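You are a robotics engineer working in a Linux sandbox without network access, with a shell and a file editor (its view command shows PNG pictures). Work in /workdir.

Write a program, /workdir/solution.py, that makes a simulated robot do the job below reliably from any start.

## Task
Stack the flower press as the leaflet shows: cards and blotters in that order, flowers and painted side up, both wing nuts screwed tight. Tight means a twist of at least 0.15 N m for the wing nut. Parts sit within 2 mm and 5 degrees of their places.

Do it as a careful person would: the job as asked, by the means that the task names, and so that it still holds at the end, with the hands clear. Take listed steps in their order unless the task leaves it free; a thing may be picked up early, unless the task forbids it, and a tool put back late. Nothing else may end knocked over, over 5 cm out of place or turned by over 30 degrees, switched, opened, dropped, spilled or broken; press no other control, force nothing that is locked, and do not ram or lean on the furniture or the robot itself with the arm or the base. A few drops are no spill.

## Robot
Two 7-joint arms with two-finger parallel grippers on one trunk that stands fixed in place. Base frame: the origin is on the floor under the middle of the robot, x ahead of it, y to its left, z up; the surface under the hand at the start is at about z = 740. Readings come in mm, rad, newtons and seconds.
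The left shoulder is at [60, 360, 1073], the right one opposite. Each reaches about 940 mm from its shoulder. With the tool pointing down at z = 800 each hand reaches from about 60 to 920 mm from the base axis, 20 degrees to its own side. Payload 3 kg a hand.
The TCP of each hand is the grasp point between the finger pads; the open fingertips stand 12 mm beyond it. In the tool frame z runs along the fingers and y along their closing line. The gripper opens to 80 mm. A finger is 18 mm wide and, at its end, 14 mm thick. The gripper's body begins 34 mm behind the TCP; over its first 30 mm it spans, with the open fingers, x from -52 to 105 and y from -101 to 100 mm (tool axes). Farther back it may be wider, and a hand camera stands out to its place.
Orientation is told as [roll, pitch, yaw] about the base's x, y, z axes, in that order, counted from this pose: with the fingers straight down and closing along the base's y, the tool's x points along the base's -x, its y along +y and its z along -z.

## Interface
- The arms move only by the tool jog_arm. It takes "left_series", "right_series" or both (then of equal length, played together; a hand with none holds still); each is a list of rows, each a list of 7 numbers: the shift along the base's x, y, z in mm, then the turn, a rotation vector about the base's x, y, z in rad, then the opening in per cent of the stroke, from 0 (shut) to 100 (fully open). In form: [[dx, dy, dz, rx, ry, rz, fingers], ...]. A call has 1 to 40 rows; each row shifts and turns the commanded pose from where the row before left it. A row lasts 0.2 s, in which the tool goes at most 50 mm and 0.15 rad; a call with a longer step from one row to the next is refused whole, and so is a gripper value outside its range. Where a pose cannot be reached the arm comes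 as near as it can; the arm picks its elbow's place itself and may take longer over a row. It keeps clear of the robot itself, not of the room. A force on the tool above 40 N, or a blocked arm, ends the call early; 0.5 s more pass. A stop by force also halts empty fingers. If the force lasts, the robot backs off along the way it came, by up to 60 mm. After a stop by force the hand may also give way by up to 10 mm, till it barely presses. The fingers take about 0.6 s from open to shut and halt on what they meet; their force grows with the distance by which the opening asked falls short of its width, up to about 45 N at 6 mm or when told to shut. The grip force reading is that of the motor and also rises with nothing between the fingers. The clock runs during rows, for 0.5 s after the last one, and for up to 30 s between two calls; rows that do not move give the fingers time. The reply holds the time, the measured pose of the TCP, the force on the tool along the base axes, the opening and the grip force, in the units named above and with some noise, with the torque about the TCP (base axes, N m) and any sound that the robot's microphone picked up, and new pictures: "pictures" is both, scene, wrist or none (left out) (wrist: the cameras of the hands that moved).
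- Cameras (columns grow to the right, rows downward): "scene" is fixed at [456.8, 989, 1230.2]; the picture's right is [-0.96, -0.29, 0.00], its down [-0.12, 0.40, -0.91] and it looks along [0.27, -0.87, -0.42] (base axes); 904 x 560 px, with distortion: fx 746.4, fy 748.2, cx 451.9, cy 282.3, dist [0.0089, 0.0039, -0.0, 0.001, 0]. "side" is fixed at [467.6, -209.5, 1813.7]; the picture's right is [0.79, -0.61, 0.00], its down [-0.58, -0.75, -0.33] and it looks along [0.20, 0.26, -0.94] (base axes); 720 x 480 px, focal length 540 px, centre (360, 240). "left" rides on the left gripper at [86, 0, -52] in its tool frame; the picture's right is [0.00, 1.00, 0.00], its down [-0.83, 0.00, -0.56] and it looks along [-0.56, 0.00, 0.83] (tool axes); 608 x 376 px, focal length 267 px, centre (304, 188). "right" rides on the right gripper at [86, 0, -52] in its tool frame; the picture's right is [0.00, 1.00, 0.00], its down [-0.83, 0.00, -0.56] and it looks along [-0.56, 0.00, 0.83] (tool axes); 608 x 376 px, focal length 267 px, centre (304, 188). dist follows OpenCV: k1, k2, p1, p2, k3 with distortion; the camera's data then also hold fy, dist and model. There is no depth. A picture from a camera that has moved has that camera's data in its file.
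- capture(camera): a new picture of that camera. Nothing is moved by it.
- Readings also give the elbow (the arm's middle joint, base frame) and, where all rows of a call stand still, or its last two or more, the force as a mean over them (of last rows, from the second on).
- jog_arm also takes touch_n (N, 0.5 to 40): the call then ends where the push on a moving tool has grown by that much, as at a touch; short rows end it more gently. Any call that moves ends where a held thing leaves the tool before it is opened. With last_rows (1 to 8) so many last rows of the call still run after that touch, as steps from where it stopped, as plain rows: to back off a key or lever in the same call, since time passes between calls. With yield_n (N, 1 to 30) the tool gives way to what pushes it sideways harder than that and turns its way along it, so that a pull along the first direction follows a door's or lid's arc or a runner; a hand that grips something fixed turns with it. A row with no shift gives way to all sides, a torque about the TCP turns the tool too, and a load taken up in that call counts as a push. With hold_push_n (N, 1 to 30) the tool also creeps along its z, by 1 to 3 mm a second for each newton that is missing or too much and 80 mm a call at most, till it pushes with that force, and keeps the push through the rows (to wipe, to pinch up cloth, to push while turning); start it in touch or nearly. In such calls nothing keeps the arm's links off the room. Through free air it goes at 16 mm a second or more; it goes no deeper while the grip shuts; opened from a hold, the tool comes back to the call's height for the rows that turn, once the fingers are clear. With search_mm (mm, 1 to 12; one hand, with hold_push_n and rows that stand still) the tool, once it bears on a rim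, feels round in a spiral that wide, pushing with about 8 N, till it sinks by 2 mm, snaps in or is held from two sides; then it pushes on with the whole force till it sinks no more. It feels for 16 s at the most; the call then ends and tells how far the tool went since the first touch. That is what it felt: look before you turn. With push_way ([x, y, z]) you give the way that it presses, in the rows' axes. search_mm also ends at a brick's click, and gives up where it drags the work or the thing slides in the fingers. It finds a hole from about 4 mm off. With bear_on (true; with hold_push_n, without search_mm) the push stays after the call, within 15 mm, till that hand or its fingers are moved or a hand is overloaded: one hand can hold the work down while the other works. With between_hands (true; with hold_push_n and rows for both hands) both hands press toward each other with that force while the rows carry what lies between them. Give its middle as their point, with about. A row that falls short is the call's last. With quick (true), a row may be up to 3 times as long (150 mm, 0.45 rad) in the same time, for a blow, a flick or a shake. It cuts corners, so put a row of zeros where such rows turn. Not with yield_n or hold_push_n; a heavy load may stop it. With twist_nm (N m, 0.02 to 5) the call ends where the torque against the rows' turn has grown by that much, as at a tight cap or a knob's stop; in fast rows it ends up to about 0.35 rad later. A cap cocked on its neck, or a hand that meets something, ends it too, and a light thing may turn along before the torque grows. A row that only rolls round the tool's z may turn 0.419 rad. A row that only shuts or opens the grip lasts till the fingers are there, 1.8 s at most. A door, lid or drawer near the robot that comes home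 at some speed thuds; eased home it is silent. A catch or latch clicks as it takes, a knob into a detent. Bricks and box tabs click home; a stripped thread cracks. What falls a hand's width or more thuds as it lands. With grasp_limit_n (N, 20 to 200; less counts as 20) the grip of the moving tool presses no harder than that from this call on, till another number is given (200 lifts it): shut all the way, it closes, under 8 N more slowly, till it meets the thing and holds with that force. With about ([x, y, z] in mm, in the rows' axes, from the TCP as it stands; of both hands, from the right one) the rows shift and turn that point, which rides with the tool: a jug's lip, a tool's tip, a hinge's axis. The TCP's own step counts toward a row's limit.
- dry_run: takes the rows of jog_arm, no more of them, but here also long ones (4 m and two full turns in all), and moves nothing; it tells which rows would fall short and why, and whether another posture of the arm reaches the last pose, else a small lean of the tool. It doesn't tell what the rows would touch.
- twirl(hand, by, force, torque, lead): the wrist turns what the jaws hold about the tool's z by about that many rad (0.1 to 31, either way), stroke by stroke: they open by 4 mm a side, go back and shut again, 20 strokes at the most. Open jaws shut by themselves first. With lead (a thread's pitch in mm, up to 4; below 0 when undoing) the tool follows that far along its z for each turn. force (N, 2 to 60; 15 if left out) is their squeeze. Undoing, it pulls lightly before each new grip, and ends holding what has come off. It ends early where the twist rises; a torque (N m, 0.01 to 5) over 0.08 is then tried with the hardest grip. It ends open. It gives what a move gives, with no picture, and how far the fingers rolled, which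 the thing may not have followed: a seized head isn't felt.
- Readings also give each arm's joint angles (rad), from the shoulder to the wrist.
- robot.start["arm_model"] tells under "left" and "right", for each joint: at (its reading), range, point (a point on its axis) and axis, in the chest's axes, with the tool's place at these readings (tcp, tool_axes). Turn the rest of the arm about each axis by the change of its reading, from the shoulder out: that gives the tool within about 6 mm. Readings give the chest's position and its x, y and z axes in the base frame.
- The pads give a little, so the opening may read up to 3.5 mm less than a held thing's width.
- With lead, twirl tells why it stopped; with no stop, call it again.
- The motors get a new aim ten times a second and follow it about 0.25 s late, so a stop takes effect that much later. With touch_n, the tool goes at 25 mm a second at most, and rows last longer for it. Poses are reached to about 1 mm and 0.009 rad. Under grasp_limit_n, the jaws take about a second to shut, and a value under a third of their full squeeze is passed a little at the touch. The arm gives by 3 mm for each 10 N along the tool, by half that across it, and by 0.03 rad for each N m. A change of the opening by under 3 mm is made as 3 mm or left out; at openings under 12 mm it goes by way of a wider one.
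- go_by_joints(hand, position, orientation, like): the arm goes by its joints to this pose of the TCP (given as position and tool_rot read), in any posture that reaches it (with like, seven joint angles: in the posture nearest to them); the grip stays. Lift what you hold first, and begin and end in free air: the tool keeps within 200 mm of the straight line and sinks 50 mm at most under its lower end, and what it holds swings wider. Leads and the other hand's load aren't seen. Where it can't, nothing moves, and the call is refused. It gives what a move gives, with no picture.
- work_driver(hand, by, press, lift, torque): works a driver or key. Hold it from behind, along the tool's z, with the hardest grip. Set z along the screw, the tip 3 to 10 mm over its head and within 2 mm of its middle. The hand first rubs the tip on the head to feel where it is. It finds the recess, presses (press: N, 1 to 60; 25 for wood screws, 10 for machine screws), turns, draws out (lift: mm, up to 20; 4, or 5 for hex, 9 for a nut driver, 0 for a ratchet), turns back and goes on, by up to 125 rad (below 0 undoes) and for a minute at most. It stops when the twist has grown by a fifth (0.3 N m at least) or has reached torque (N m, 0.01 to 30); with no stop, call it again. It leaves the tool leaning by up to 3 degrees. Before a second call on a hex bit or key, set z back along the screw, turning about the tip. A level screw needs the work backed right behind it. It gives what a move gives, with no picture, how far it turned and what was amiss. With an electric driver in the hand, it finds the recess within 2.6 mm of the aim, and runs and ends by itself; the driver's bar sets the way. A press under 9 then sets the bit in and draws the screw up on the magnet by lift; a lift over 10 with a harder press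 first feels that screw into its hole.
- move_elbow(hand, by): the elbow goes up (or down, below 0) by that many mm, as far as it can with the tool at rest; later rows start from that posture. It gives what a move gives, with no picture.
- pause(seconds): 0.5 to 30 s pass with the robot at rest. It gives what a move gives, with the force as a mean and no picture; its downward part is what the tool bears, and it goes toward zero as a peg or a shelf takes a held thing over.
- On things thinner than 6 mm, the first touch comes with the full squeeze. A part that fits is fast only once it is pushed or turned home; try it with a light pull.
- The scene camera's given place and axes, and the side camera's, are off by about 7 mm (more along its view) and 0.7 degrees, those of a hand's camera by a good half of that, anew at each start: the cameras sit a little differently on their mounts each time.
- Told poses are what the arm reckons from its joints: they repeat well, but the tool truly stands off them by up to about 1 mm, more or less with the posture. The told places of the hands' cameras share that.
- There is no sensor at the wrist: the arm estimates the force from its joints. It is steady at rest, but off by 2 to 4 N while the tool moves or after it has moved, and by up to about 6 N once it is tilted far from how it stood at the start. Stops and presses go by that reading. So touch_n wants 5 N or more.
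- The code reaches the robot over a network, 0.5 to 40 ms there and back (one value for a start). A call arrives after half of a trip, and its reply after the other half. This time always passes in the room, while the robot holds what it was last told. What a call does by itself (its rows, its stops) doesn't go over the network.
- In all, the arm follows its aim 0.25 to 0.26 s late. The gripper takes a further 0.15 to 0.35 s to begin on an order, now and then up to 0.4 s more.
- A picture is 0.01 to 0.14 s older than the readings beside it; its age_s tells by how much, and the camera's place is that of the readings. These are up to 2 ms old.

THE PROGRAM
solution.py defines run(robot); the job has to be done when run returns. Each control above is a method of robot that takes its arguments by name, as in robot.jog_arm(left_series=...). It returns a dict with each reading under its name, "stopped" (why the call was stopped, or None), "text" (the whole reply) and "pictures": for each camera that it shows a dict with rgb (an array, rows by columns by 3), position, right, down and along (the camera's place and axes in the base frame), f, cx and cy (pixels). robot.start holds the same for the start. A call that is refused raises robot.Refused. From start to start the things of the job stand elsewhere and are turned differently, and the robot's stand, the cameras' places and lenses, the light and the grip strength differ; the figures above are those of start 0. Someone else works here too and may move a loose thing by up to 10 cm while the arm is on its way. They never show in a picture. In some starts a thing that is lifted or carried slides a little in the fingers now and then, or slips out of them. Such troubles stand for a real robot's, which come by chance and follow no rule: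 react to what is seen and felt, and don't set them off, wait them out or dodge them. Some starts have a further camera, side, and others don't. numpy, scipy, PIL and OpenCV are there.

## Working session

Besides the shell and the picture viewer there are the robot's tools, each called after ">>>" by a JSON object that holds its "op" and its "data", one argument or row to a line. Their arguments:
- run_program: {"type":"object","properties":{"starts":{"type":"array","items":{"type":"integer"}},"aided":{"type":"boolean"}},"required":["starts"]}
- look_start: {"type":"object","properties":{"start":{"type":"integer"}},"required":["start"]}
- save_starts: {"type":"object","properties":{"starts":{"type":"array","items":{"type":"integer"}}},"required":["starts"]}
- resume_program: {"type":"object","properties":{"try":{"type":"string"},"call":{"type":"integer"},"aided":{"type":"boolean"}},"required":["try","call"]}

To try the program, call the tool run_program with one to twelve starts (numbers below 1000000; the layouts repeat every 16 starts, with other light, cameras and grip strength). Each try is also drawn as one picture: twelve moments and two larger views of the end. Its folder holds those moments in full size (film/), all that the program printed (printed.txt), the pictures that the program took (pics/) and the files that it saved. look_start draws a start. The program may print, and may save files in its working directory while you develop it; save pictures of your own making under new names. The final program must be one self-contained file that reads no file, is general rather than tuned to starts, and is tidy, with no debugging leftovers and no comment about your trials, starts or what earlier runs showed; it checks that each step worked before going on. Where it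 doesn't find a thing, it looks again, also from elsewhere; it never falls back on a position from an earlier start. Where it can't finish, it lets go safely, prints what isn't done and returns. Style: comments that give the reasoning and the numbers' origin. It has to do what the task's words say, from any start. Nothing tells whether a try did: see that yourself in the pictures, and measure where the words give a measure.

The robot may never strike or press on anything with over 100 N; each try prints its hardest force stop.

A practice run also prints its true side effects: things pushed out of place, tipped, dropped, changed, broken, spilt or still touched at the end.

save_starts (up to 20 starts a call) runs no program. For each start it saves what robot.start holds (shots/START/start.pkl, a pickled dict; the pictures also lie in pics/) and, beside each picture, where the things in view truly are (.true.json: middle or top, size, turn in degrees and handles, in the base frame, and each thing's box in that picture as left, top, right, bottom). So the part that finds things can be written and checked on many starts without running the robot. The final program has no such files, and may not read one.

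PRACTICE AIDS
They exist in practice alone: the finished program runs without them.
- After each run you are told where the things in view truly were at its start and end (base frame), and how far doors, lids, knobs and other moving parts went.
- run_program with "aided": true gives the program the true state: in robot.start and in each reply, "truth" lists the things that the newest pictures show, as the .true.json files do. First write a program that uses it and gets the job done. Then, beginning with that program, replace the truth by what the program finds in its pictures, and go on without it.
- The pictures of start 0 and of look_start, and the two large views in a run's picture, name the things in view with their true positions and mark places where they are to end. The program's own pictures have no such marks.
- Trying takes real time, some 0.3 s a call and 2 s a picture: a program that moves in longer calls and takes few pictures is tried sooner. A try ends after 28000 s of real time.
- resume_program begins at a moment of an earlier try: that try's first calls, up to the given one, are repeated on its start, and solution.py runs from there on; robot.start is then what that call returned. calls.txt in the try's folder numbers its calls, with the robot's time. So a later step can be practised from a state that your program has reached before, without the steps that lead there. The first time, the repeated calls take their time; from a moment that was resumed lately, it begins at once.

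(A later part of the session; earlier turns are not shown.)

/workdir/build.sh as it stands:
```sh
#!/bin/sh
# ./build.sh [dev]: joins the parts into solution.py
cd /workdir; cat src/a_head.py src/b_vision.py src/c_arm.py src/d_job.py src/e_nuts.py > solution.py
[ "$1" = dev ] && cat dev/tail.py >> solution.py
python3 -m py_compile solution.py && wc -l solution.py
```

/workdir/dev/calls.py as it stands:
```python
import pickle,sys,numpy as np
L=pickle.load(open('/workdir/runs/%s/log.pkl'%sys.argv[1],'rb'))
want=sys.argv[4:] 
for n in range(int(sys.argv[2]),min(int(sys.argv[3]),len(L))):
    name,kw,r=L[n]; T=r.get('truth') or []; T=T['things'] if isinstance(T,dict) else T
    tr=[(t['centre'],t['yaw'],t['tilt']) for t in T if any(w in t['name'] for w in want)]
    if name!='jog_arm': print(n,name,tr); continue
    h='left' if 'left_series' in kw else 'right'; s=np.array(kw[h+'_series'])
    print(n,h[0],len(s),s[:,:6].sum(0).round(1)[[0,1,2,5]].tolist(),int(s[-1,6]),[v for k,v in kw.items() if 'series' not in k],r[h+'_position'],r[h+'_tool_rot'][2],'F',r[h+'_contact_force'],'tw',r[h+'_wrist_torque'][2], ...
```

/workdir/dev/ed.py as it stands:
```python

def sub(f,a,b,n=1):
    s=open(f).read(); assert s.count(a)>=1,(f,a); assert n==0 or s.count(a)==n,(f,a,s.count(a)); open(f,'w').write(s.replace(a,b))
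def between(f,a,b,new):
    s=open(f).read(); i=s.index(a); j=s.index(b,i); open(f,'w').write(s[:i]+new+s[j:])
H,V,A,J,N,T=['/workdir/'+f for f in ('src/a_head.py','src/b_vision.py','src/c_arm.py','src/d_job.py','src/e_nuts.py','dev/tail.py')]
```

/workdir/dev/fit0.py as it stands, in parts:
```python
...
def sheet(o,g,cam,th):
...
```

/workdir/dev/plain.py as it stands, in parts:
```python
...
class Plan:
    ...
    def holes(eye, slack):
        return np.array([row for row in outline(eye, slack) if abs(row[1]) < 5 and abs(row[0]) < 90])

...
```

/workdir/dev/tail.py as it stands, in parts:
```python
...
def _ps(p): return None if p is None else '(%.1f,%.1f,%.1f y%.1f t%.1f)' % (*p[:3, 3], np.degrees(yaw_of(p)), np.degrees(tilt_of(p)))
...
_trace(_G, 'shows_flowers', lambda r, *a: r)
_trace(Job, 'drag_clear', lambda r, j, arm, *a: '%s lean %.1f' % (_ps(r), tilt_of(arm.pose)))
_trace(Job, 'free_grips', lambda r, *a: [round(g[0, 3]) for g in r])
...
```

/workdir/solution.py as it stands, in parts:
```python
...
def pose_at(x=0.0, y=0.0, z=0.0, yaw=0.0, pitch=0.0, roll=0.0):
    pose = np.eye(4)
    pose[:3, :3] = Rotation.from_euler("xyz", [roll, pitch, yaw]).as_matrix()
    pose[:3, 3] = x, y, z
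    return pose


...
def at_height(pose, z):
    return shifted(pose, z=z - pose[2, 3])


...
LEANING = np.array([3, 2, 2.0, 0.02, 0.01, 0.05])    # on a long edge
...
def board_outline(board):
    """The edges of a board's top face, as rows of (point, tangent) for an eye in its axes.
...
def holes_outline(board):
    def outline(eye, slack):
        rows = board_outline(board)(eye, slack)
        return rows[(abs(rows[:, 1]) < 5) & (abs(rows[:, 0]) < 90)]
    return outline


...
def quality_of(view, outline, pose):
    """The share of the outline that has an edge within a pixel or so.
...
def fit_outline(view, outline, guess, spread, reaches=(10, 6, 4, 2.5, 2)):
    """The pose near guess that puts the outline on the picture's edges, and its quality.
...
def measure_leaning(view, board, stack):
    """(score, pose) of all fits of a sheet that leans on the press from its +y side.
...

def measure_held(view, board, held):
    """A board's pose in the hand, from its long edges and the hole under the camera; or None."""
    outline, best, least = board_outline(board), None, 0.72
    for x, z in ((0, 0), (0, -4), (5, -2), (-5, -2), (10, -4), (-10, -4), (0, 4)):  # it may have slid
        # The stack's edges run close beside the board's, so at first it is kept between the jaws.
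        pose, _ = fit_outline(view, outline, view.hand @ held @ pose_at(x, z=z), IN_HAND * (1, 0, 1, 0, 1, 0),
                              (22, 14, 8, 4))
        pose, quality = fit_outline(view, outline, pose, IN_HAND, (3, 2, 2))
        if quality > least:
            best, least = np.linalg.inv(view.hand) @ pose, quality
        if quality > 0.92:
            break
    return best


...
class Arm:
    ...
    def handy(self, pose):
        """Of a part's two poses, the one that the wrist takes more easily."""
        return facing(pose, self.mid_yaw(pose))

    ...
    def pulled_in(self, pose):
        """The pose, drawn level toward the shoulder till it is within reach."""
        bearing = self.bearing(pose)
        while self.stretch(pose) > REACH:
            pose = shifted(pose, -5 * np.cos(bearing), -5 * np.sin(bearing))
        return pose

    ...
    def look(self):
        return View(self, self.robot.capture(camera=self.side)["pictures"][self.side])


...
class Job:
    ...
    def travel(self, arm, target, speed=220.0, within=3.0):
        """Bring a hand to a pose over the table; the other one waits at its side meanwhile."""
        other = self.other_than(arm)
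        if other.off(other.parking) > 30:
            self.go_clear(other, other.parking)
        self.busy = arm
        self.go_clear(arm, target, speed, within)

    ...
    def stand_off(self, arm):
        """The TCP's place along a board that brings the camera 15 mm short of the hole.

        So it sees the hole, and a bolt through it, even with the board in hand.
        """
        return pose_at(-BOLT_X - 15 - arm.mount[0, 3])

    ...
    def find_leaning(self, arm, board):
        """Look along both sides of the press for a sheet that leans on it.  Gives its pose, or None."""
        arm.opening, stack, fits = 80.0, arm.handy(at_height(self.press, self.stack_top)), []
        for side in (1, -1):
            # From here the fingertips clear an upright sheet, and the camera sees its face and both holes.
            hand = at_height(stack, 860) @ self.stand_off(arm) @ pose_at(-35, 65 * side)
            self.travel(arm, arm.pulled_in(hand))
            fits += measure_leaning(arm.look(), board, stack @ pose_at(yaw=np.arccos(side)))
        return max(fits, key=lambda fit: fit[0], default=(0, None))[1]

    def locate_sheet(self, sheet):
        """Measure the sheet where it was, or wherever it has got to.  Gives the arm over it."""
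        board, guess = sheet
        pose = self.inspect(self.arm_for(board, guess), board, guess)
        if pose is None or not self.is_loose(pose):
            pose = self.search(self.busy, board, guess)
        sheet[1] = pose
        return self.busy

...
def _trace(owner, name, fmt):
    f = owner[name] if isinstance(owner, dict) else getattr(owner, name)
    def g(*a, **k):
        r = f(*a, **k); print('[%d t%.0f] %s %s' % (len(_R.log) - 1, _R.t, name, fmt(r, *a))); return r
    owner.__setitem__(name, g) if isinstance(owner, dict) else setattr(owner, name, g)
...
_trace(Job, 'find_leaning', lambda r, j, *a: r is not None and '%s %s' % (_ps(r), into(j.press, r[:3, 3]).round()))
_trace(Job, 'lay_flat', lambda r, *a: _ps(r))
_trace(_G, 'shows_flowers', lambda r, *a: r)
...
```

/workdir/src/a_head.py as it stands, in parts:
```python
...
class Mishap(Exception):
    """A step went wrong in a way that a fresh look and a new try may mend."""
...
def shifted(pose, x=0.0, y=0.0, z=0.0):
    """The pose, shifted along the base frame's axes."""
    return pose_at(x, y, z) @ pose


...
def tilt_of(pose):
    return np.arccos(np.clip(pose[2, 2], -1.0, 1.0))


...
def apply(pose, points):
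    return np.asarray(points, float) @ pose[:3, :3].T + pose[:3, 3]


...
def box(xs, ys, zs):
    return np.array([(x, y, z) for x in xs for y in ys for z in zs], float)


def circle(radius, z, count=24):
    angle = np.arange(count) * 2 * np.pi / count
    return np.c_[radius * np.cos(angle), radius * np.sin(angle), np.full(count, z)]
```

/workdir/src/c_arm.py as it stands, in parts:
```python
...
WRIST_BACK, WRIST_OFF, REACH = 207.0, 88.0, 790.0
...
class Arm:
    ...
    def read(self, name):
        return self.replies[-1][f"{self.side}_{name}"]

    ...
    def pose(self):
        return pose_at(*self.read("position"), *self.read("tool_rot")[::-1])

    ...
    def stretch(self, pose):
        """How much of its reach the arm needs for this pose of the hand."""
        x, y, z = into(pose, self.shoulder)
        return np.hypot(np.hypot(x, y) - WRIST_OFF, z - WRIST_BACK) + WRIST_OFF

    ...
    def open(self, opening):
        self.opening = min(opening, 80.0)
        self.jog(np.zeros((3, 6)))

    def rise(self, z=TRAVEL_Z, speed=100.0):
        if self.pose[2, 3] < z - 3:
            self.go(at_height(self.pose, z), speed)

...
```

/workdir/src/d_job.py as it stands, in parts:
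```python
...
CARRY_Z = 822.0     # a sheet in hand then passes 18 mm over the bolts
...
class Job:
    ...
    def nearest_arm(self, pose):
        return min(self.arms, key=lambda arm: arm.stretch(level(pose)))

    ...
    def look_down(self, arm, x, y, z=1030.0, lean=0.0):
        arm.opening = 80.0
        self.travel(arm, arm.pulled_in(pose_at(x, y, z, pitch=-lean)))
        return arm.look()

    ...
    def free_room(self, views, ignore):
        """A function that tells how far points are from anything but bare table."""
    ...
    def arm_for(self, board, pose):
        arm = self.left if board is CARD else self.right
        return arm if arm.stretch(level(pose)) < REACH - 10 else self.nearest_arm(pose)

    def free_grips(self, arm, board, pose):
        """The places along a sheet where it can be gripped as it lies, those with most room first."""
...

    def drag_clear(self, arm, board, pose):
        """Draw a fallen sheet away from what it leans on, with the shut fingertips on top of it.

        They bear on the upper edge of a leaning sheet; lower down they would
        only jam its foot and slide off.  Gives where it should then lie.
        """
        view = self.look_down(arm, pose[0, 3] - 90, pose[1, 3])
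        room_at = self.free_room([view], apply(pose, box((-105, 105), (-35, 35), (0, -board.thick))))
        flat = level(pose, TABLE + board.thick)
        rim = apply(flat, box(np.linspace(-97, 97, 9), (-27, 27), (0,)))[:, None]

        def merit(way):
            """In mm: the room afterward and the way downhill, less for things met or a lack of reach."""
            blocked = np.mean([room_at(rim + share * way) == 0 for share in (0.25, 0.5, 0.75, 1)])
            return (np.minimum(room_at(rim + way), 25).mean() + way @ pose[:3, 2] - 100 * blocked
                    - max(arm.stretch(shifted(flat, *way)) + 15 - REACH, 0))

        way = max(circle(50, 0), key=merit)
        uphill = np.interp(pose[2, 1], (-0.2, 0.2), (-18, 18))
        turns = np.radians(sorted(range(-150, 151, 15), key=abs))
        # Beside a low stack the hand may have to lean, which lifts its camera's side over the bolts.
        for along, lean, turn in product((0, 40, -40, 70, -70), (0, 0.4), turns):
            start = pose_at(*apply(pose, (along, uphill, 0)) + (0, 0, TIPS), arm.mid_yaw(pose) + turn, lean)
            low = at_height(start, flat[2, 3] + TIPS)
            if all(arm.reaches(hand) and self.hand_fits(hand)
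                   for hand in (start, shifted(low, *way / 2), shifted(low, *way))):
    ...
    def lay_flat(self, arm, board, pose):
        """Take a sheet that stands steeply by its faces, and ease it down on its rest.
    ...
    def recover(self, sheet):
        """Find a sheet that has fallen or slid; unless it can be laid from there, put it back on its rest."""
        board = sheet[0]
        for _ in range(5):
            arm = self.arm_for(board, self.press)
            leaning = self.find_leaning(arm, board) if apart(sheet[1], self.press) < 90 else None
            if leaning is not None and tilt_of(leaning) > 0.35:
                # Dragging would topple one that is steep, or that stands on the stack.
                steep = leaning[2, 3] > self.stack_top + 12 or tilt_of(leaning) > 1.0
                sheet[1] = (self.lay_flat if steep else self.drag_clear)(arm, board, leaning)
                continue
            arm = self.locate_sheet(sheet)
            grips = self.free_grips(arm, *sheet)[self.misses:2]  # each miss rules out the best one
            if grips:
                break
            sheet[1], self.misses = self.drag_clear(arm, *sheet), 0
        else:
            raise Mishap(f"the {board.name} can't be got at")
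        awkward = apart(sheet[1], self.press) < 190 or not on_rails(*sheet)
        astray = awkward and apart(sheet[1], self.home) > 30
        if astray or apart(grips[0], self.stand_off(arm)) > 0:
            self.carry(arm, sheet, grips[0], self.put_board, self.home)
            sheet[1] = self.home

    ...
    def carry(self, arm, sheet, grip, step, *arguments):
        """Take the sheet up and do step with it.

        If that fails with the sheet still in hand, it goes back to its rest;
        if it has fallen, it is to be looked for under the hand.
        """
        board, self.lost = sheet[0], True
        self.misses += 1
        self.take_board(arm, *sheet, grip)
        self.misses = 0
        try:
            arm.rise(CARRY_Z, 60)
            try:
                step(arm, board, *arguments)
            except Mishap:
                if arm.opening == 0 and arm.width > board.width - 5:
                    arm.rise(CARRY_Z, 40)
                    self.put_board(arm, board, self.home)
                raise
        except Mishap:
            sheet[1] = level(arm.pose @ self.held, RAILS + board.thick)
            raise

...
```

```bash
cd /workdir && python3 dev/calls.py 062_start0 142 160 pansy | cut -c1-175; grep -A9 "DROP 131" runs/062_start0/trace.txt | cut -c1-120;  python3 dev/calls.py 062_start6 134 141 pansy base| cut -c1-215; grep -A14 "DROP 103" runs/062_start6/trace.txt | cut -c1-120
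```

```text
142 capture [([675.0, 114.0, 754.0], -69.0, 27)]
143 r 17 [62.0, 30.5, -194.4, 2.2] 0 [] [648.1, 145.9, 835.1] 2.225 F [0.4, -0.3, 1.0] tw -0.11 w 8.1  ([675, 114, 754], -69, 27)
144 r 4 [-1.6, 0.8, -42.1, 0.0] 0 [] [646.2, 147.1, 793.4] 2.227 F [0.4, 1.2, 0.0] tw -0.09 w 0.0  ([675, 114, 754], -69, 27)
145 r 17 [0.3, -0.4, -40.4, 0.0] 0 [6.0] [646.6, 147.8, 771.2] 2.227 F [-1.6, -0.9, -0.7] tw 0.13 w 0.0 stopped in row 11  ([683, 118, 757], -70, 0)
146 r 20 [35.4, -35.4, 0.0, 0.0] 0 [7, [0, 0, -1]] [671.0, 121.2, 768.1] 2.227 F [-0.7, 0.6, 1.7] tw -0.06 w 0.0 stopped in row 16  ([707, 98, 741], -69, 0)
147 r 5 [0.0, 0.0, 66.9, 0.0] 0 [] [671.3, 121.6, 834.3] 2.227 F [0.0, -0.2, -2.3] tw -0.05 w 0.0  ([707, 98, 741], -69, 0)
148 r 4 [-75.4, -76.2, 25.7, -0.3] 100 [] [595.0, 45.4, 860.6] 1.949 F [0.9, -1.3, 0.6] tw -0.01 w 79.6  ([707, 98, 741], -69, 0)
149 capture [([707.0, 98.0, 741.0], -69.0, 0)]
150 r 4 [113.6, 42.1, -0.6, -0.0] 100 [] [709.7, 87.0, 859.9] 1.948 F [1.1, -2.5, 0.2] tw -0.06 w 79.6  ([707, 98, 741], -69, 0)
151 capture [([707.0, 98.0, 741.0], -69.0, 0)]
152 r 16 [-279.7, -567.0, 120.1, -0.4] 100 [] [430.1, -479.4, 979.5] 1.566 F [0.9, 0.4, -0.6] tw -0.03 w 79.6  ([707, 98, 741], -69, 0)
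153 l 13 [277.6, -392.5, -144.9, 0.4] 85 [] [707.3, 87.0, 834.2] -1.203 F [0.6, 0.2, 2.2] tw 0.15 w 68.1  ([707, 98, 741], -69, 0)
154 capture [([707.0, 98.0, 741.0], -69.0, 0)]
155 l 2 [-3.3, 17.6, 0.8, -0.0] 85 [] [704.2, 105.2, 835.5] -1.203 F [0.9, 0.5, 0.8] tw 0.2 w 68.1  ([707, 98, 741], -69, 0)
156 capture [([707.0, 98.0, 741.0], -69.0, 0)]
157 l 10 [-87.1, -8.3, 194.5, 1.2] 100 [] [617.0, 97.0, 1030.0] 0.0 F [0.8, -0.5, 0.2] tw 0.04 w 80.0  ([707, 98, 741], -69, 0)
158 capture [([707.0, 98.0, 741.0], -69.0, 0)]
159 l 16 [88.7, -0.7, -195.0, -2.0] 0 [] [705.7, 97.0, 834.7] -1.955 F [1.1, 0.3, 0.0] tw 0.17 w 12.0  ([707, 98, 741], -69, 0)
DROP 131 2 pansy s1.0 d-26 at [-13.0, -34.0] z754 yaw -1 tilt 27
[135 t212] measure_stack right pansy blotter (639.4,113.7,759.0 y111.3 t0.0)
[140 t219] find_leaning (675.7,115.1,754.3 y-68.9 t27.9) [-12. -35. -43.]
[147 t241] drag_clear (711.1,79.8,743.0 y-68.9 t0.0) lean 0.0
[151 t248] find_leaning False
[154 t260] measure_board pansy blotter (706.9,97.1,744.3 y-68.9 t1.4)
[156 t262] measure_board pansy blotter (707.1,96.9,744.3 y-69.1 t1.3)
[156 t262] free_grips []
[163 t279] drag_clear (707.1,146.9,743.0 y-69.1 t0.0) lean 0.0
[168 t291] find_leaning False
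134 r 2 [-5.8, 19.0, -0.7, 0.0] 85 [] [650.2, 126.3, 834.5] 1.754 F [2.0, 0.1, -0.6] tw 0.02 w 68.1  ([557, 189, 768], -79, 0), ([649, 136, 741], -79, 0)
135 capture [([557.0, 189.0, 768.0], -79.0, 0), ([649.0, 136.0, 741.0], -79.0, 0)]
136 r 5 [13.3, -69.4, -58.2, -0.0] 85 [] [663.5, 56.9, 776.5] 1.754 F [0.8, -0.2, -0.3] tw -0.1 w 68.1  ([557, 189, 768], -79, 0), ([649, 136, 741], -79, 0)
137 r 7 [-0.0, 0.0, -24.2, -0.0] 85 [6.0] [664.4, 57.4, 752.7] 1.754 F [2.1, 0.1, 0.8] tw -0.05 w 68.1  ([557, 189, 768], -79, 0), ([649, 136, 741], -79, 0)
138 r 3 [0.0, 0.0, 0.0, 0.0] 0 [20] [663.6, 56.3, 752.5] 1.749 F [1.3, 1.2, 0.0] tw 0.0 w 56.1 stopped in row 1 ( ([557, 189, 768], -79, 0), ([649, 136, 741], -79, 0)
139 r 7 [0.0, 0.0, 69.5, 0.0] 0 [] [662.6, 56.2, 822.0] 1.748 F [2.0, -0.1, -0.7] tw -0.09 w 4.2  ([557, 189, 768], -79, 0), ([645, 136, 741], -79, 0)
140 r 13 [103.4, -243.8, 0.0, -0.2] 0 [] [766.2, -187.4, 822.5] 1.567 F [2.0, 0.0, -1.5] tw -0.09 w 0.0  ([557, 189, 768], -79, 0), ([645, 136, 741], -79, 0)
DROP 103 2 pansy s1.0 d-27 at [-21.0, -39.0] z753 yaw 0 tilt 25
[107 t179] measure_stack right pansy blotter None
[111 t186] find_leaning (599.3,175.6,754.3 y-78.1 t25.6) [-22. -39. -43.]
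[119 t207] drag_clear (634.7,140.3,743.0 y-78.1 t0.0) lean 0.4
[121 t211] measure_board pansy blotter (628.4,160.4,742.3 y100.3 t0.2)
[123 t212] measure_board pansy blotter (628.7,160.2,742.5 y100.3 t0.4)
[123 t212] free_grips []
[131 t233] drag_clear (653.7,116.9,743.0 y100.3 t0.0) lean 0.0
[133 t236] measure_board pansy blotter (649.0,135.8,742.3 y100.4 t0.2)
[135 t237] measure_board pansy blotter (649.1,135.7,742.7 y100.3 t0.3)
[135 t237] free_grips [-80]
[146 t256] measure_stack right card (557.6,188.8,756.0 y101.2 t0.0)
[148 t259] measure_board pansy blotter None
[152 t268] measure_board pansy blotter (645.4,135.8,742.5 y101.2 t0.3)
[153 t268] shows_flowers True
```

```bash
cd /workdir && cat > /tmp/e.py <<'E'
exec(open('/workdir/dev/ed.py').read())
sub(J, "def drag_clear(self, arm, board, pose):", "def drag_clear(self, board, pose):")
sub(J, '''        view = self.look_down(arm, pose[0, 3] - 90, pose[1, 3])
        room_at = self.free_room([view], apply(pose, box((-105''', '''        arm = self.nearest_arm(pose)
        view = self.look_down(arm, pose[0, 3] - 90, pose[1, 3])
        room_at = self.free_room([view], apply(pose, box((-105''')
between(J, '''            """In mm: the room afterward and the way downhill''', '''        way = max(circle(50, 0), key=merit)''', '''            """In mm: the room, the way downhill and a grip gained, less for things met or a lack of reach."""
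            blocked = np.mean([room_at(rim + share * way) == 0 for share in (0.25, 0.5, 0.75, 1)])
            there = shifted(flat, *0.6 * way)  # the sheet may lag that much behind the fingers
            return (np.minimum(room_at(rim + way), 25).mean() + way @ pose[:3, 2] - 100 * blocked
                    + 25 * bool(self.free_grips(self.arm_for(board, there), board, there))
                    - max(arm.stretch(shifted(flat, *way)) + 15 - REACH, 0))

''')
sub(J, '''                sheet[1] = (self.lay_flat if steep else self.drag_clear)(arm, board, leaning)
''', '''                sheet[1] = self.lay_flat(arm, board, leaning) if steep else self.drag_clear(board, leaning)
''')
sub(J, "self.drag_clear(arm, *sheet), 0", "self.drag_clear(*sheet), 0")
sub(J, '''            arm.rise(CARRY_Z, 60)
            try:
''', '''            arm.rise(CARRY_Z, 60)
            if arm.width < board.width - 5:
                raise Mishap("it hasn't come up with the hand")
            try:
''')
sub(T, "lambda r, j, arm, *a: '%s lean %.1f' % (_ps(r), tilt_of(arm.pose))", "lambda r, j, *a: '%s lean %.1f' % (_ps(r), tilt_of(j.busy.pose))")
E
python3 /tmp/e.py && ./build.sh && awk 'length>110{print FILENAME": "FNR": "length}' src/*.py; grep -A12 "DROP 245" runs/062_start0/trace.txt | cut -c1-120; sed -n '/    def carry/,/    def turn_over/p' src/d_job.py
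```

```text
1924 solution.py
DROP 245 3 card s1.0 d1 at [20.0, -1.0] z784 yaw -0 tilt 14
[249 t408] measure_stack left card None
[253 t416] find_leaning (661.6,135.4,767.3 y-66.0 t89.3) [ 13. -29. -30.]
Trying again to lay the card: the fingers missed the card.
[261 t433] measure_stack left card None
[265 t442] find_leaning (664.2,131.2,768.9 y-65.4 t90.3) [  8. -30. -28.]
Trying again to lay the card: the fingers missed the card.
[274 t460] measure_stack left card None
[278 t468] find_leaning False
[280 t474] measure_board card (634.3,130.1,785.5 y-68.2 t13.7)
[280 t474] free_grips [-8, -45, -80]
[291 t492] measure_stack left pansy blotter (639.6,112.7,758.8 y-68.5 t0.0)
[293 t496] measure_board card (678.8,394.6,757.6 y-78.2 t0.0)
    def carry(self, arm, sheet, grip, step, *arguments):
        """Take the sheet up and do step with it.

        If that fails with the sheet still in hand, it goes back to its rest;
        if it has fallen, it is to be looked for under the hand.
        """
        board, self.lost = sheet[0], True
        self.misses += 1
        self.take_board(arm, *sheet, grip)
        self.misses = 0
        try:
            arm.rise(CARRY_Z, 60)
            if arm.width < board.width - 5:
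                raise Mishap("it hasn't come up with the hand")
            try:
                step(arm, board, *arguments)
            except Mishap:
                if arm.opening == 0 and arm.width > board.width - 5:
                    arm.rise(CARRY_Z, 40)
                    self.put_board(arm, board, self.home)
                raise
        except Mishap:
            sheet[1] = level(arm.pose @ self.held, RAILS + board.thick)
            raise

    def turn_over(self, arm, board):
```

```bash
cd /workdir && cat > /tmp/e.py <<'E'
exec(open('/workdir/dev/ed.py').read())
between(J, '''        arm.opening, stack, fits = 80.0''', '''    def locate_sheet''', '''        arm.opening, stack = 80.0, arm.handy(at_height(self.press, self.stack_top))

        def look_from(aside):
            """There the fingertips clear an upright sheet, and the camera sees its face and both holes."""
            self.travel(arm, arm.pulled_in(at_height(stack, 860) @ self.stand_off(arm) @ pose_at(-35, aside)))
            return arm.look()

        for side in (1, -1):
            fits = list(measure_leaning(look_from(65 * side), board, stack @ pose_at(yaw=np.arccos(side))))
            if fits:  # At a grazing angle the stack's own side may pass for one, but not from farther out.
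                view = look_from(120 * side)
                for _, pose in sorted(fits, key=lambda fit: -fit[0]):
                    if is_confirmed(view, board, pose):
                        return pose
        return None

''')
sub(V, '''def measure_held(''', '''def is_confirmed(view, board, pose):
    """Whether another view shows a leaning sheet's edges and holes where they were measured."""
    again, quality = fit_outline(view, board_outline(board), pose, LEANING, (6, 4, 2.5, 2))
    return (quality > 0.75 and quality_of(view, holes_outline(board), again) > 0.6
            and np.linalg.norm((again - pose)[:3, 3]) < 4)


def measure_held(''')
sub(T, "_trace(Job, 'lay_flat'", '''def _conf(r, view, board, pose):
    again, quality = fit_outline(view, board_outline(board), pose, LEANING, (6, 4, 2.5, 2))
    return '%s %s q%.2f h%.2f d%.1f' % (r, _ps(pose), quality, quality_of(view, holes_outline(board), again), np.linalg.norm((again - pose)[:3, 3]))
_trace(_G, 'is_confirmed', _conf)
_trace(Job, 'lay_flat\'''')
E
python3 /tmp/e.py && awk 'length>110{print FILENAME": "FNR": "length}' src/*.py; ./build.sh dev && cat dev/x11.py >> solution.py && echo "_SEED='b'; _WHICH=(1,2,3,4,5,6); _FOOL=(); _SHARE=lambda r: 1" >> solution.py && python3 -m py_compile solution.py
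```

```text
2014 solution.py
```

>>> {"op": "run_program", "data": {
  "starts": [4,8,11,14,15],
  "aided": true
}}

```text
start 4: the program ran to its end; ended at 412 s after 277 calls; force stops 0; side effects: none; picture: runs/063_start4/film.png
truly, at the start (base frame, mm): press base middle [703.0, 131.0, 768.0], turned -69.0 degrees; press card middle [633.0, 431.0, 756.0], turned -103.0 degrees; pansy blotter middle [812.0, -190.0, 755.0], turned -99.0 degrees; press card middle [718.0, 414.0, 756.0], turned -102.0 degrees; fern blotter middle [643.0, -158.0, 755.0], turned -100.0 degrees; press card middle [802.0, 398.0, 756.0], turned -101.0 degrees; daisy blotter middle [727.0, -174.0, 755.0], turned -102.0 degrees; press card middle [886.0, 381.0, 756.0], turned -100.0 degrees; top board middle [896.0, -207.0, 759.0], turned -101.0 degrees; wing nut middle [573.0, 117.0, 750.0], turned -22.0 degrees; wing nut middle [662.0, -11.0, 750.0], turned 54.0 degrees; drying rest middle [769.0, -182.0, 747.0], turned -101.0 degrees; drying rest middle [760.0, 406.0, 747.0], turned -101.0 degrees
truly, at the end (base frame, mm): press base middle [623.0, 190.0, 768.0], turned -65.0 degrees; press card middle [622.0, 190.0, 754.0], turned -65.0 degrees; pansy blotter middle [761.0, -63.0, 756.0], turned -92.0 degrees; press card middle [718.0, 414.0, 756.0], turned -102.0 degrees; fern blotter middle [643.0, -158.0, 755.0], turned -100.0 degrees; press card middle [802.0, 398.0, 756.0], turned -101.0 degrees; daisy blotter middle [727.0, -174.0, 755.0], turned -102.0 degrees; press card middle [886.0, 381.0, 756.0], turned -100.0 degrees; top board middle [896.0, -207.0, 759.0], turned -101.0 degrees; wing nut middle [573.0, 117.0, 750.0], turned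 -22.0 degrees; wing nut middle [662.0, -11.0, 750.0], turned 54.0 degrees; drying rest middle [769.0, -182.0, 747.0], turned -101.0 degrees; drying rest middle [760.0, 406.0, 747.0], turned -101.0 degrees
Trying again to base: it slipped out of the fingers.
DROP 77 1 card s1.0 d-4 at [-3.0, 3.0] z778 yaw 3 tilt 14
DROP 137 2 pansy s1.0 d-25 at [3.0, -79.0] z741 yaw 4 tilt 180
Trying again to lay the pansy blotter: the left arm can't get there.
Trying again to lay the pansy blotter: the left arm can't get there.
Trying again to lay the pansy blotter: the right arm can't get there.
Trying again to lay the pansy blotter: the fingers missed the pansy blotter.
Trying again to lay the pansy blotter: the right arm can't get there.
Trying again to lay the pansy blotter: the right arm can't get there.
TROUBLE could not lay the pansy blotter
Traceback (most recent call last):
  File "solution.py", line 2010, in run
    try: _run(_R)
         ~~~~^^^^
  File "solution.py", line 2052, in _run
    j.leave()
    ~~~~~~~^^
  File "solution.py", line 1925, in leave
    self.look_down(self.busy, 480, 0 if self.press is None else self.press[1, 3])
    ~~~~~~~~~~~~~~^^^^^^^^^^^^^^^^^^^^^^^^^^^^^^^^^^^^^^^^^^^^^^^^^^^^^^^^^^^^^^^
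  File "solution.py", line 1073, in look_down
    self.travel(arm, arm.pulled_in(pose_at(x, y, z, pitch=-lean)))
    ~~~~~~~~~~~^^^^^^^^^^^^^^^^^^^^^^^^^^^^^^^^^^^^^^^^^^^^^^^^^^^
  File "solution.py", line 973, in travel
    self.go_clear(arm, target, speed, within)
    ~~~~~~~~~~~~~^^^^^^^^^^^^^^^^^^^^^^^^^^^^
  File "solution.py", line 985, in go_clear
    arm.go(target, speed, within)
    ~~~~~~^^^^^^^^^^^^^^^^^^^^^^^
  File "solution.py", line 820, in go
    raise Mishap(f"the {self.side} arm can't get there")
<run_path>.Mishap: the right arm can't get there

END t=412 calls=278

start 8: the program ran to its end; ended at 796 s after 489 calls; force stops 0; side effects: none; picture: runs/063_start8/film.png
truly, at the start (base frame, mm): press base middle [605.0, 64.0, 768.0], turned -104.0 degrees; press card middle [565.0, 361.0, 756.0], turned -76.0 degrees; pansy blotter middle [677.0, -192.0, 755.0], turned -79.0 degrees; press card middle [647.0, 384.0, 756.0], turned -75.0 degrees; fern blotter middle [507.0, -220.0, 755.0], turned -80.0 degrees; press card middle [730.0, 408.0, 756.0], turned -74.0 degrees; daisy blotter middle [592.0, -206.0, 755.0], turned -82.0 degrees; press card middle [813.0, 431.0, 756.0], turned -73.0 degrees; top board middle [761.0, -178.0, 759.0], turned -81.0 degrees; wing nut middle [821.0, 149.0, 750.0], turned 150.0 degrees; wing nut middle [614.0, 221.0, 750.0], turned -68.0 degrees; drying rest middle [634.0, -199.0, 747.0], turned -81.0 degrees; drying rest middle [689.0, 396.0, 747.0], turned -74.0 degrees
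truly, at the end (base frame, mm): press base middle [606.0, 64.0, 768.0], turned -104.0 degrees; press card middle [606.0, 64.0, 754.0], turned -104.0 degrees; pansy blotter middle [606.0, 64.0, 757.0], turned -104.0 degrees; press card middle [607.0, 64.0, 761.0], turned -104.0 degrees; fern blotter middle [607.0, 64.0, 764.0], turned -104.0 degrees; press card middle [607.0, 64.0, 768.0], turned -104.0 degrees; daisy blotter middle [607.0, 64.0, 771.0], turned -104.0 degrees; press card middle [813.0, 431.0, 756.0], turned -73.0 degrees; top board middle [761.0, -178.0, 759.0], turned -81.0 degrees; wing nut middle [821.0, 149.0, 750.0], turned 150.0 degrees; wing nut middle [614.0, 221.0, 750.0], turned -68.0 degrees; drying rest middle [689.0, 396.0, 747.0], turned -74.0 degrees; drying rest middle [634.0, -199.0, 747.0], turned -81.0 degrees
DROP 48 1 card s1.0 d1 at [-3.0, -0.0] z799 yaw 2 tilt 0
DROP 102 2 pansy s1.0 d-2 at [3.0, -12.0] z781 yaw 0 tilt 63
DROP 161 3 card s1.0 d8 at [10.0, -38.0] z755 yaw 0 tilt 30
DROP 247 4 fern  s1.0 d12 at [-3.0, 43.0] z755 yaw 0 tilt 30
DROP 328 5 card s1.0 d5 at [3.0, -8.0] z792 yaw 2 tilt 53
DROP 415 6 daisy s1.0 d20 at [-18.0, 50.0] z756 yaw 0 tilt 34
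END t=796 calls=490

start 11: the program ran to its end; ended at 884 s after 533 calls; force stops 1, the hardest at 40 N; side effects: none; picture: runs/063_start11/film.png
truly, at the start (base frame, mm): press base middle [674.0, -75.0, 768.0], turned -171.0 degrees; press card middle [494.0, 329.0, 756.0], turned -97.0 degrees; pansy blotter middle [669.0, -263.0, 755.0], turned -91.0 degrees; press card middle [580.0, 321.0, 756.0], turned -96.0 degrees; fern blotter middle [497.0, -257.0, 755.0], turned -91.0 degrees; press card middle [666.0, 313.0, 756.0], turned -95.0 degrees; daisy blotter middle [583.0, -260.0, 755.0], turned -93.0 degrees; press card middle [751.0, 305.0, 756.0], turned -94.0 degrees; top board middle [755.0, -267.0, 759.0], turned -92.0 degrees; wing nut middle [614.0, 48.0, 750.0], turned -51.0 degrees; wing nut middle [672.0, 75.0, 750.0], turned -146.0 degrees; drying rest middle [623.0, 317.0, 747.0], turned -95.0 degrees; drying rest middle [626.0, -262.0, 747.0], turned -92.0 degrees
truly, at the end (base frame, mm): press base middle [650.0, -53.0, 768.0], turned 169.0 degrees; press card middle [649.0, -54.0, 754.0], turned 169.0 degrees; pansy blotter middle [649.0, -54.0, 757.0], turned 169.0 degrees; press card middle [650.0, -54.0, 761.0], turned 169.0 degrees; fern blotter middle [650.0, -54.0, 764.0], turned 169.0 degrees; press card middle [649.0, -53.0, 768.0], turned -11.0 degrees; daisy blotter middle [649.0, -53.0, 771.0], turned 169.0 degrees; press card middle [751.0, 305.0, 756.0], turned -94.0 degrees; top board middle [751.0, -267.0, 759.0], turned -90.0 degrees; wing nut middle [640.0, 129.0, 750.0], turned -31.0 degrees; wing nut middle [697.0, 122.0, 750.0], turned -155.0 degrees; drying rest middle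 [623.0, 317.0, 747.0], turned -95.0 degrees; drying rest middle [626.0, -262.0, 747.0], turned -92.0 degrees
DROP 50 1 card s1.0 d2 at [-2.0, 1.0] z778 yaw 2 tilt 14
DROP 109 2 pansy s1.0 d-20 at [17.0, -35.0] z754 yaw 0 tilt 27
DROP 196 3 card s1.0 d-20 at [19.0, -39.0] z755 yaw -0 tilt 29
Trying again to lay the card: the right arm can't get there.
DROP 314 4 fern  s1.0 d-5 at [-16.0, -8.0] z788 yaw 0 tilt 63
DROP 376 5 card s1.0 d1 at [9.0, 1.0] z799 yaw -4 tilt 0
Trying again to lay the card: the left hand has met something.
Trying again to lay the card: the fingers missed the card.
Trying again to lay the card: the fingers missed the card.
DROP 489 6 daisy s1.0 d2 at [11.0, 1.0] z798 yaw 1 tilt 0
END t=883 calls=534

start 14: the program ran to its end; ended at 1001 s after 584 calls; force stops 1, the hardest at 40 N; side effects: none; picture: runs/063_start14/film.png
truly, at the start (base frame, mm): press base middle [562.0, 165.0, 768.0], turned -179.0 degrees; press card middle [507.0, 320.0, 756.0], turned -93.0 degrees; pansy blotter middle [673.0, -226.0, 755.0], turned -103.0 degrees; press card middle [593.0, 318.0, 756.0], turned -92.0 degrees; fern blotter middle [507.0, -183.0, 755.0], turned -103.0 degrees; press card middle [679.0, 316.0, 756.0], turned -91.0 degrees; daisy blotter middle [590.0, -204.0, 755.0], turned -105.0 degrees; press card middle [765.0, 315.0, 756.0], turned -90.0 degrees; top board middle [757.0, -247.0, 759.0], turned -104.0 degrees; wing nut middle [548.0, -16.0, 750.0], turned -92.0 degrees; wing nut middle [778.0, 97.0, 750.0], turned -70.0 degrees; drying rest middle [636.0, 317.0, 747.0], turned -91.0 degrees; drying rest middle [632.0, -215.0, 747.0], turned -104.0 degrees; leaflet middle [942.0, 54.0, 873.0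], turned -91.0 degrees
truly, at the end (base frame, mm): press base middle [527.0, 160.0, 768.0], turned 177.0 degrees; press card middle [528.0, 159.0, 754.0], turned -3.0 degrees; pansy blotter middle [528.0, 159.0, 757.0], turned -3.0 degrees; press card middle [594.0, 384.0, 742.0], turned -99.0 degrees; fern blotter middle [526.0, 159.0, 764.0], turned -3.0 degrees; press card middle [527.0, 159.0, 761.0], turned -3.0 degrees; daisy blotter middle [528.0, 160.0, 771.0], turned -3.0 degrees; press card middle [528.0, 159.0, 768.0], turned -4.0 degrees; top board middle [757.0, -247.0, 759.0], turned -104.0 degrees; wing nut middle [548.0, -16.0, 750.0], turned -92.0 degrees; wing nut middle [778.0, 97.0, 750.0], turned -70.0 degrees; drying rest middle [639.0, 369.0, 751.0], turned -96.0 degrees
DROP 48 1 card s1.0 d0 at [13.0, 1.0] z799 yaw 2 tilt 0
Trying again to lay the card: the left hand has met something.
DROP 115 2 pansy s1.0 d-26 at [24.0, 44.0] z752 yaw 3 tilt 19
Trying again to lay the pansy blotter: the fingers missed the pansy blotter.
Trying again to lay the pansy blotter: it slipped out of the fingers.
DROP 222 3 card s1.0 d10 at [11.0, 37.0] z756 yaw -0 tilt 31
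Trying again to lay the card: the fingers missed the card.
Trying again to lay the card: the fingers missed the card.
Trying again to lay the card: the fingers missed the card.
Trying again to lay the card: the fingers missed the card.
Trying again to lay the card: it slipped out of the fingers.
DROP 381 4 fern  s1.0 d2 at [-4.0, -2.0] z798 yaw -2 tilt 0
DROP 448 5 card s1.0 d11 at [17.0, 12.0] z787 yaw 5 tilt 15
DROP 505 6 daisy s1.0 d-7 at [-11.0, 39.0] z760 yaw -1 tilt 45
END t=1001 calls=585

start 15: the program ran to its end; ended at 499 s after 305 calls; force stops 0; side effects: none; picture: runs/063_start15/film.png
truly, at the start (base frame, mm): press base middle [749.0, -27.0, 768.0], turned -2.0 degrees; press card middle [507.0, 256.0, 756.0], turned -92.0 degrees; pansy blotter middle [722.0, -259.0, 755.0], turned -80.0 degrees; press card middle [593.0, 254.0, 756.0], turned -91.0 degrees; fern blotter middle [552.0, -285.0, 755.0], turned -80.0 degrees; press card middle [679.0, 253.0, 756.0], turned -90.0 degrees; daisy blotter middle [637.0, -272.0, 755.0], turned -82.0 degrees; press card middle [765.0, 251.0, 756.0], turned -89.0 degrees; top board middle [807.0, -246.0, 759.0], turned -81.0 degrees; wing nut middle [836.0, 126.0, 750.0], turned 58.0 degrees; wing nut middle [581.0, 22.0, 750.0], turned 34.0 degrees; drying rest middle [680.0, -266.0, 747.0], turned -81.0 degrees; drying rest middle [636.0, 253.0, 747.0], turned -91.0 degrees
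truly, at the end (base frame, mm): press base middle [676.0, -58.0, 768.0], turned -2.0 degrees; press card middle [676.0, -58.0, 754.0], turned -2.0 degrees; pansy blotter middle [676.0, -58.0, 757.0], turned 178.0 degrees; press card middle [656.0, -47.0, 783.0], turned -6.0 degrees; fern blotter middle [552.0, -285.0, 755.0], turned -80.0 degrees; press card middle [679.0, 253.0, 756.0], turned -90.0 degrees; daisy blotter middle [637.0, -272.0, 755.0], turned -82.0 degrees; press card middle [765.0, 251.0, 756.0], turned -89.0 degrees; top board middle [807.0, -246.0, 759.0], turned -81.0 degrees; wing nut middle [836.0, 126.0, 750.0], turned 58.0 degrees; wing nut middle [581.0, 22.0, 750.0], turned 34.0 degrees; drying rest middle [680.0, -266.0, 747.0], turned -81.0 degrees; drying rest middle [636.0, 253.0, 747.0], turned -91.0 degrees
DROP 66 1 card s1.0 d19 at [-16.0, -35.0] z753 yaw 0 tilt 23
DROP 145 2 pansy s1.0 d1 at [19.0, -1.0] z782 yaw -1 tilt 15
DROP 207 3 card s1.0 d10 at [21.0, -11.0] z783 yaw -4 tilt 57
Trying again to lay the card: the press is not to be seen.
Trying again to lay the card: the press is not to be seen.
Trying again to lay the card: the press is not to be seen.
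Trying again to lay the card: the press is not to be seen.
Trying again to lay the card: the left arm can't get there.
Trying again to lay the card: the left arm can't get there.
TROUBLE could not lay the card
END t=499 calls=306
```

```bash
cd /workdir && ls && ls dev | head -80 && wc -l src/*.py solution.py && ls -d */ | head -30
```

```text
__pycache__
build.sh
dev
pics
runs
shots
solution.py
src
start0
summ.py
base.py
calls.py
col.py
e1.py
e2.py
e3.py
e4.py
e5.py
e6.py
e7.py
e8.py
ed.py
ends.py
events.py
faces.py
fing.png
fit0.py
jv.py
links.py
m.png
mk.py
mont.py
mounts.pkl
moves.py
nutlib.py
o.png
off.py
plain.py
rp.py
shots.py
solution_044.py
solution_052.py
solution_059.py
t_border.py
t_cal.py
t_cal2.py
t_coarse.py
t_col2.py
t_dark.py
t_dark2.py
t_face.py
t_fall.py
t_fine.py
t_flare.py
t_geo.py
t_held.py
t_ik.py
t_leaf.py
t_lean.py
t_lean2.py
t_lying.py
t_moved.py
t_nut.py
t_nut2.py
t_perch.py
t_rake.py
t_rake2.py
t_room.py
t_stack.py
t_stack2.py
t_stack3.py
t_stock.py
t_table.py
t_tight.py
t_tip.py
t_tip2.py
t_tone.py
tail.py
tips.pkl
v1.py
wood.pkl
x1.py
x10.py
x11.py
x12.py
x13.py
x2.py
x3.py
x4.py
x5.py
   139 src/a_head.py
   558 src/b_vision.py
   195 src/c_arm.py
   719 src/d_job.py
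   328 src/e_nuts.py
  2053 solution.py
  3992 total
__pycache__/
dev/
pics/
runs/
shots/
src/
start0/
```

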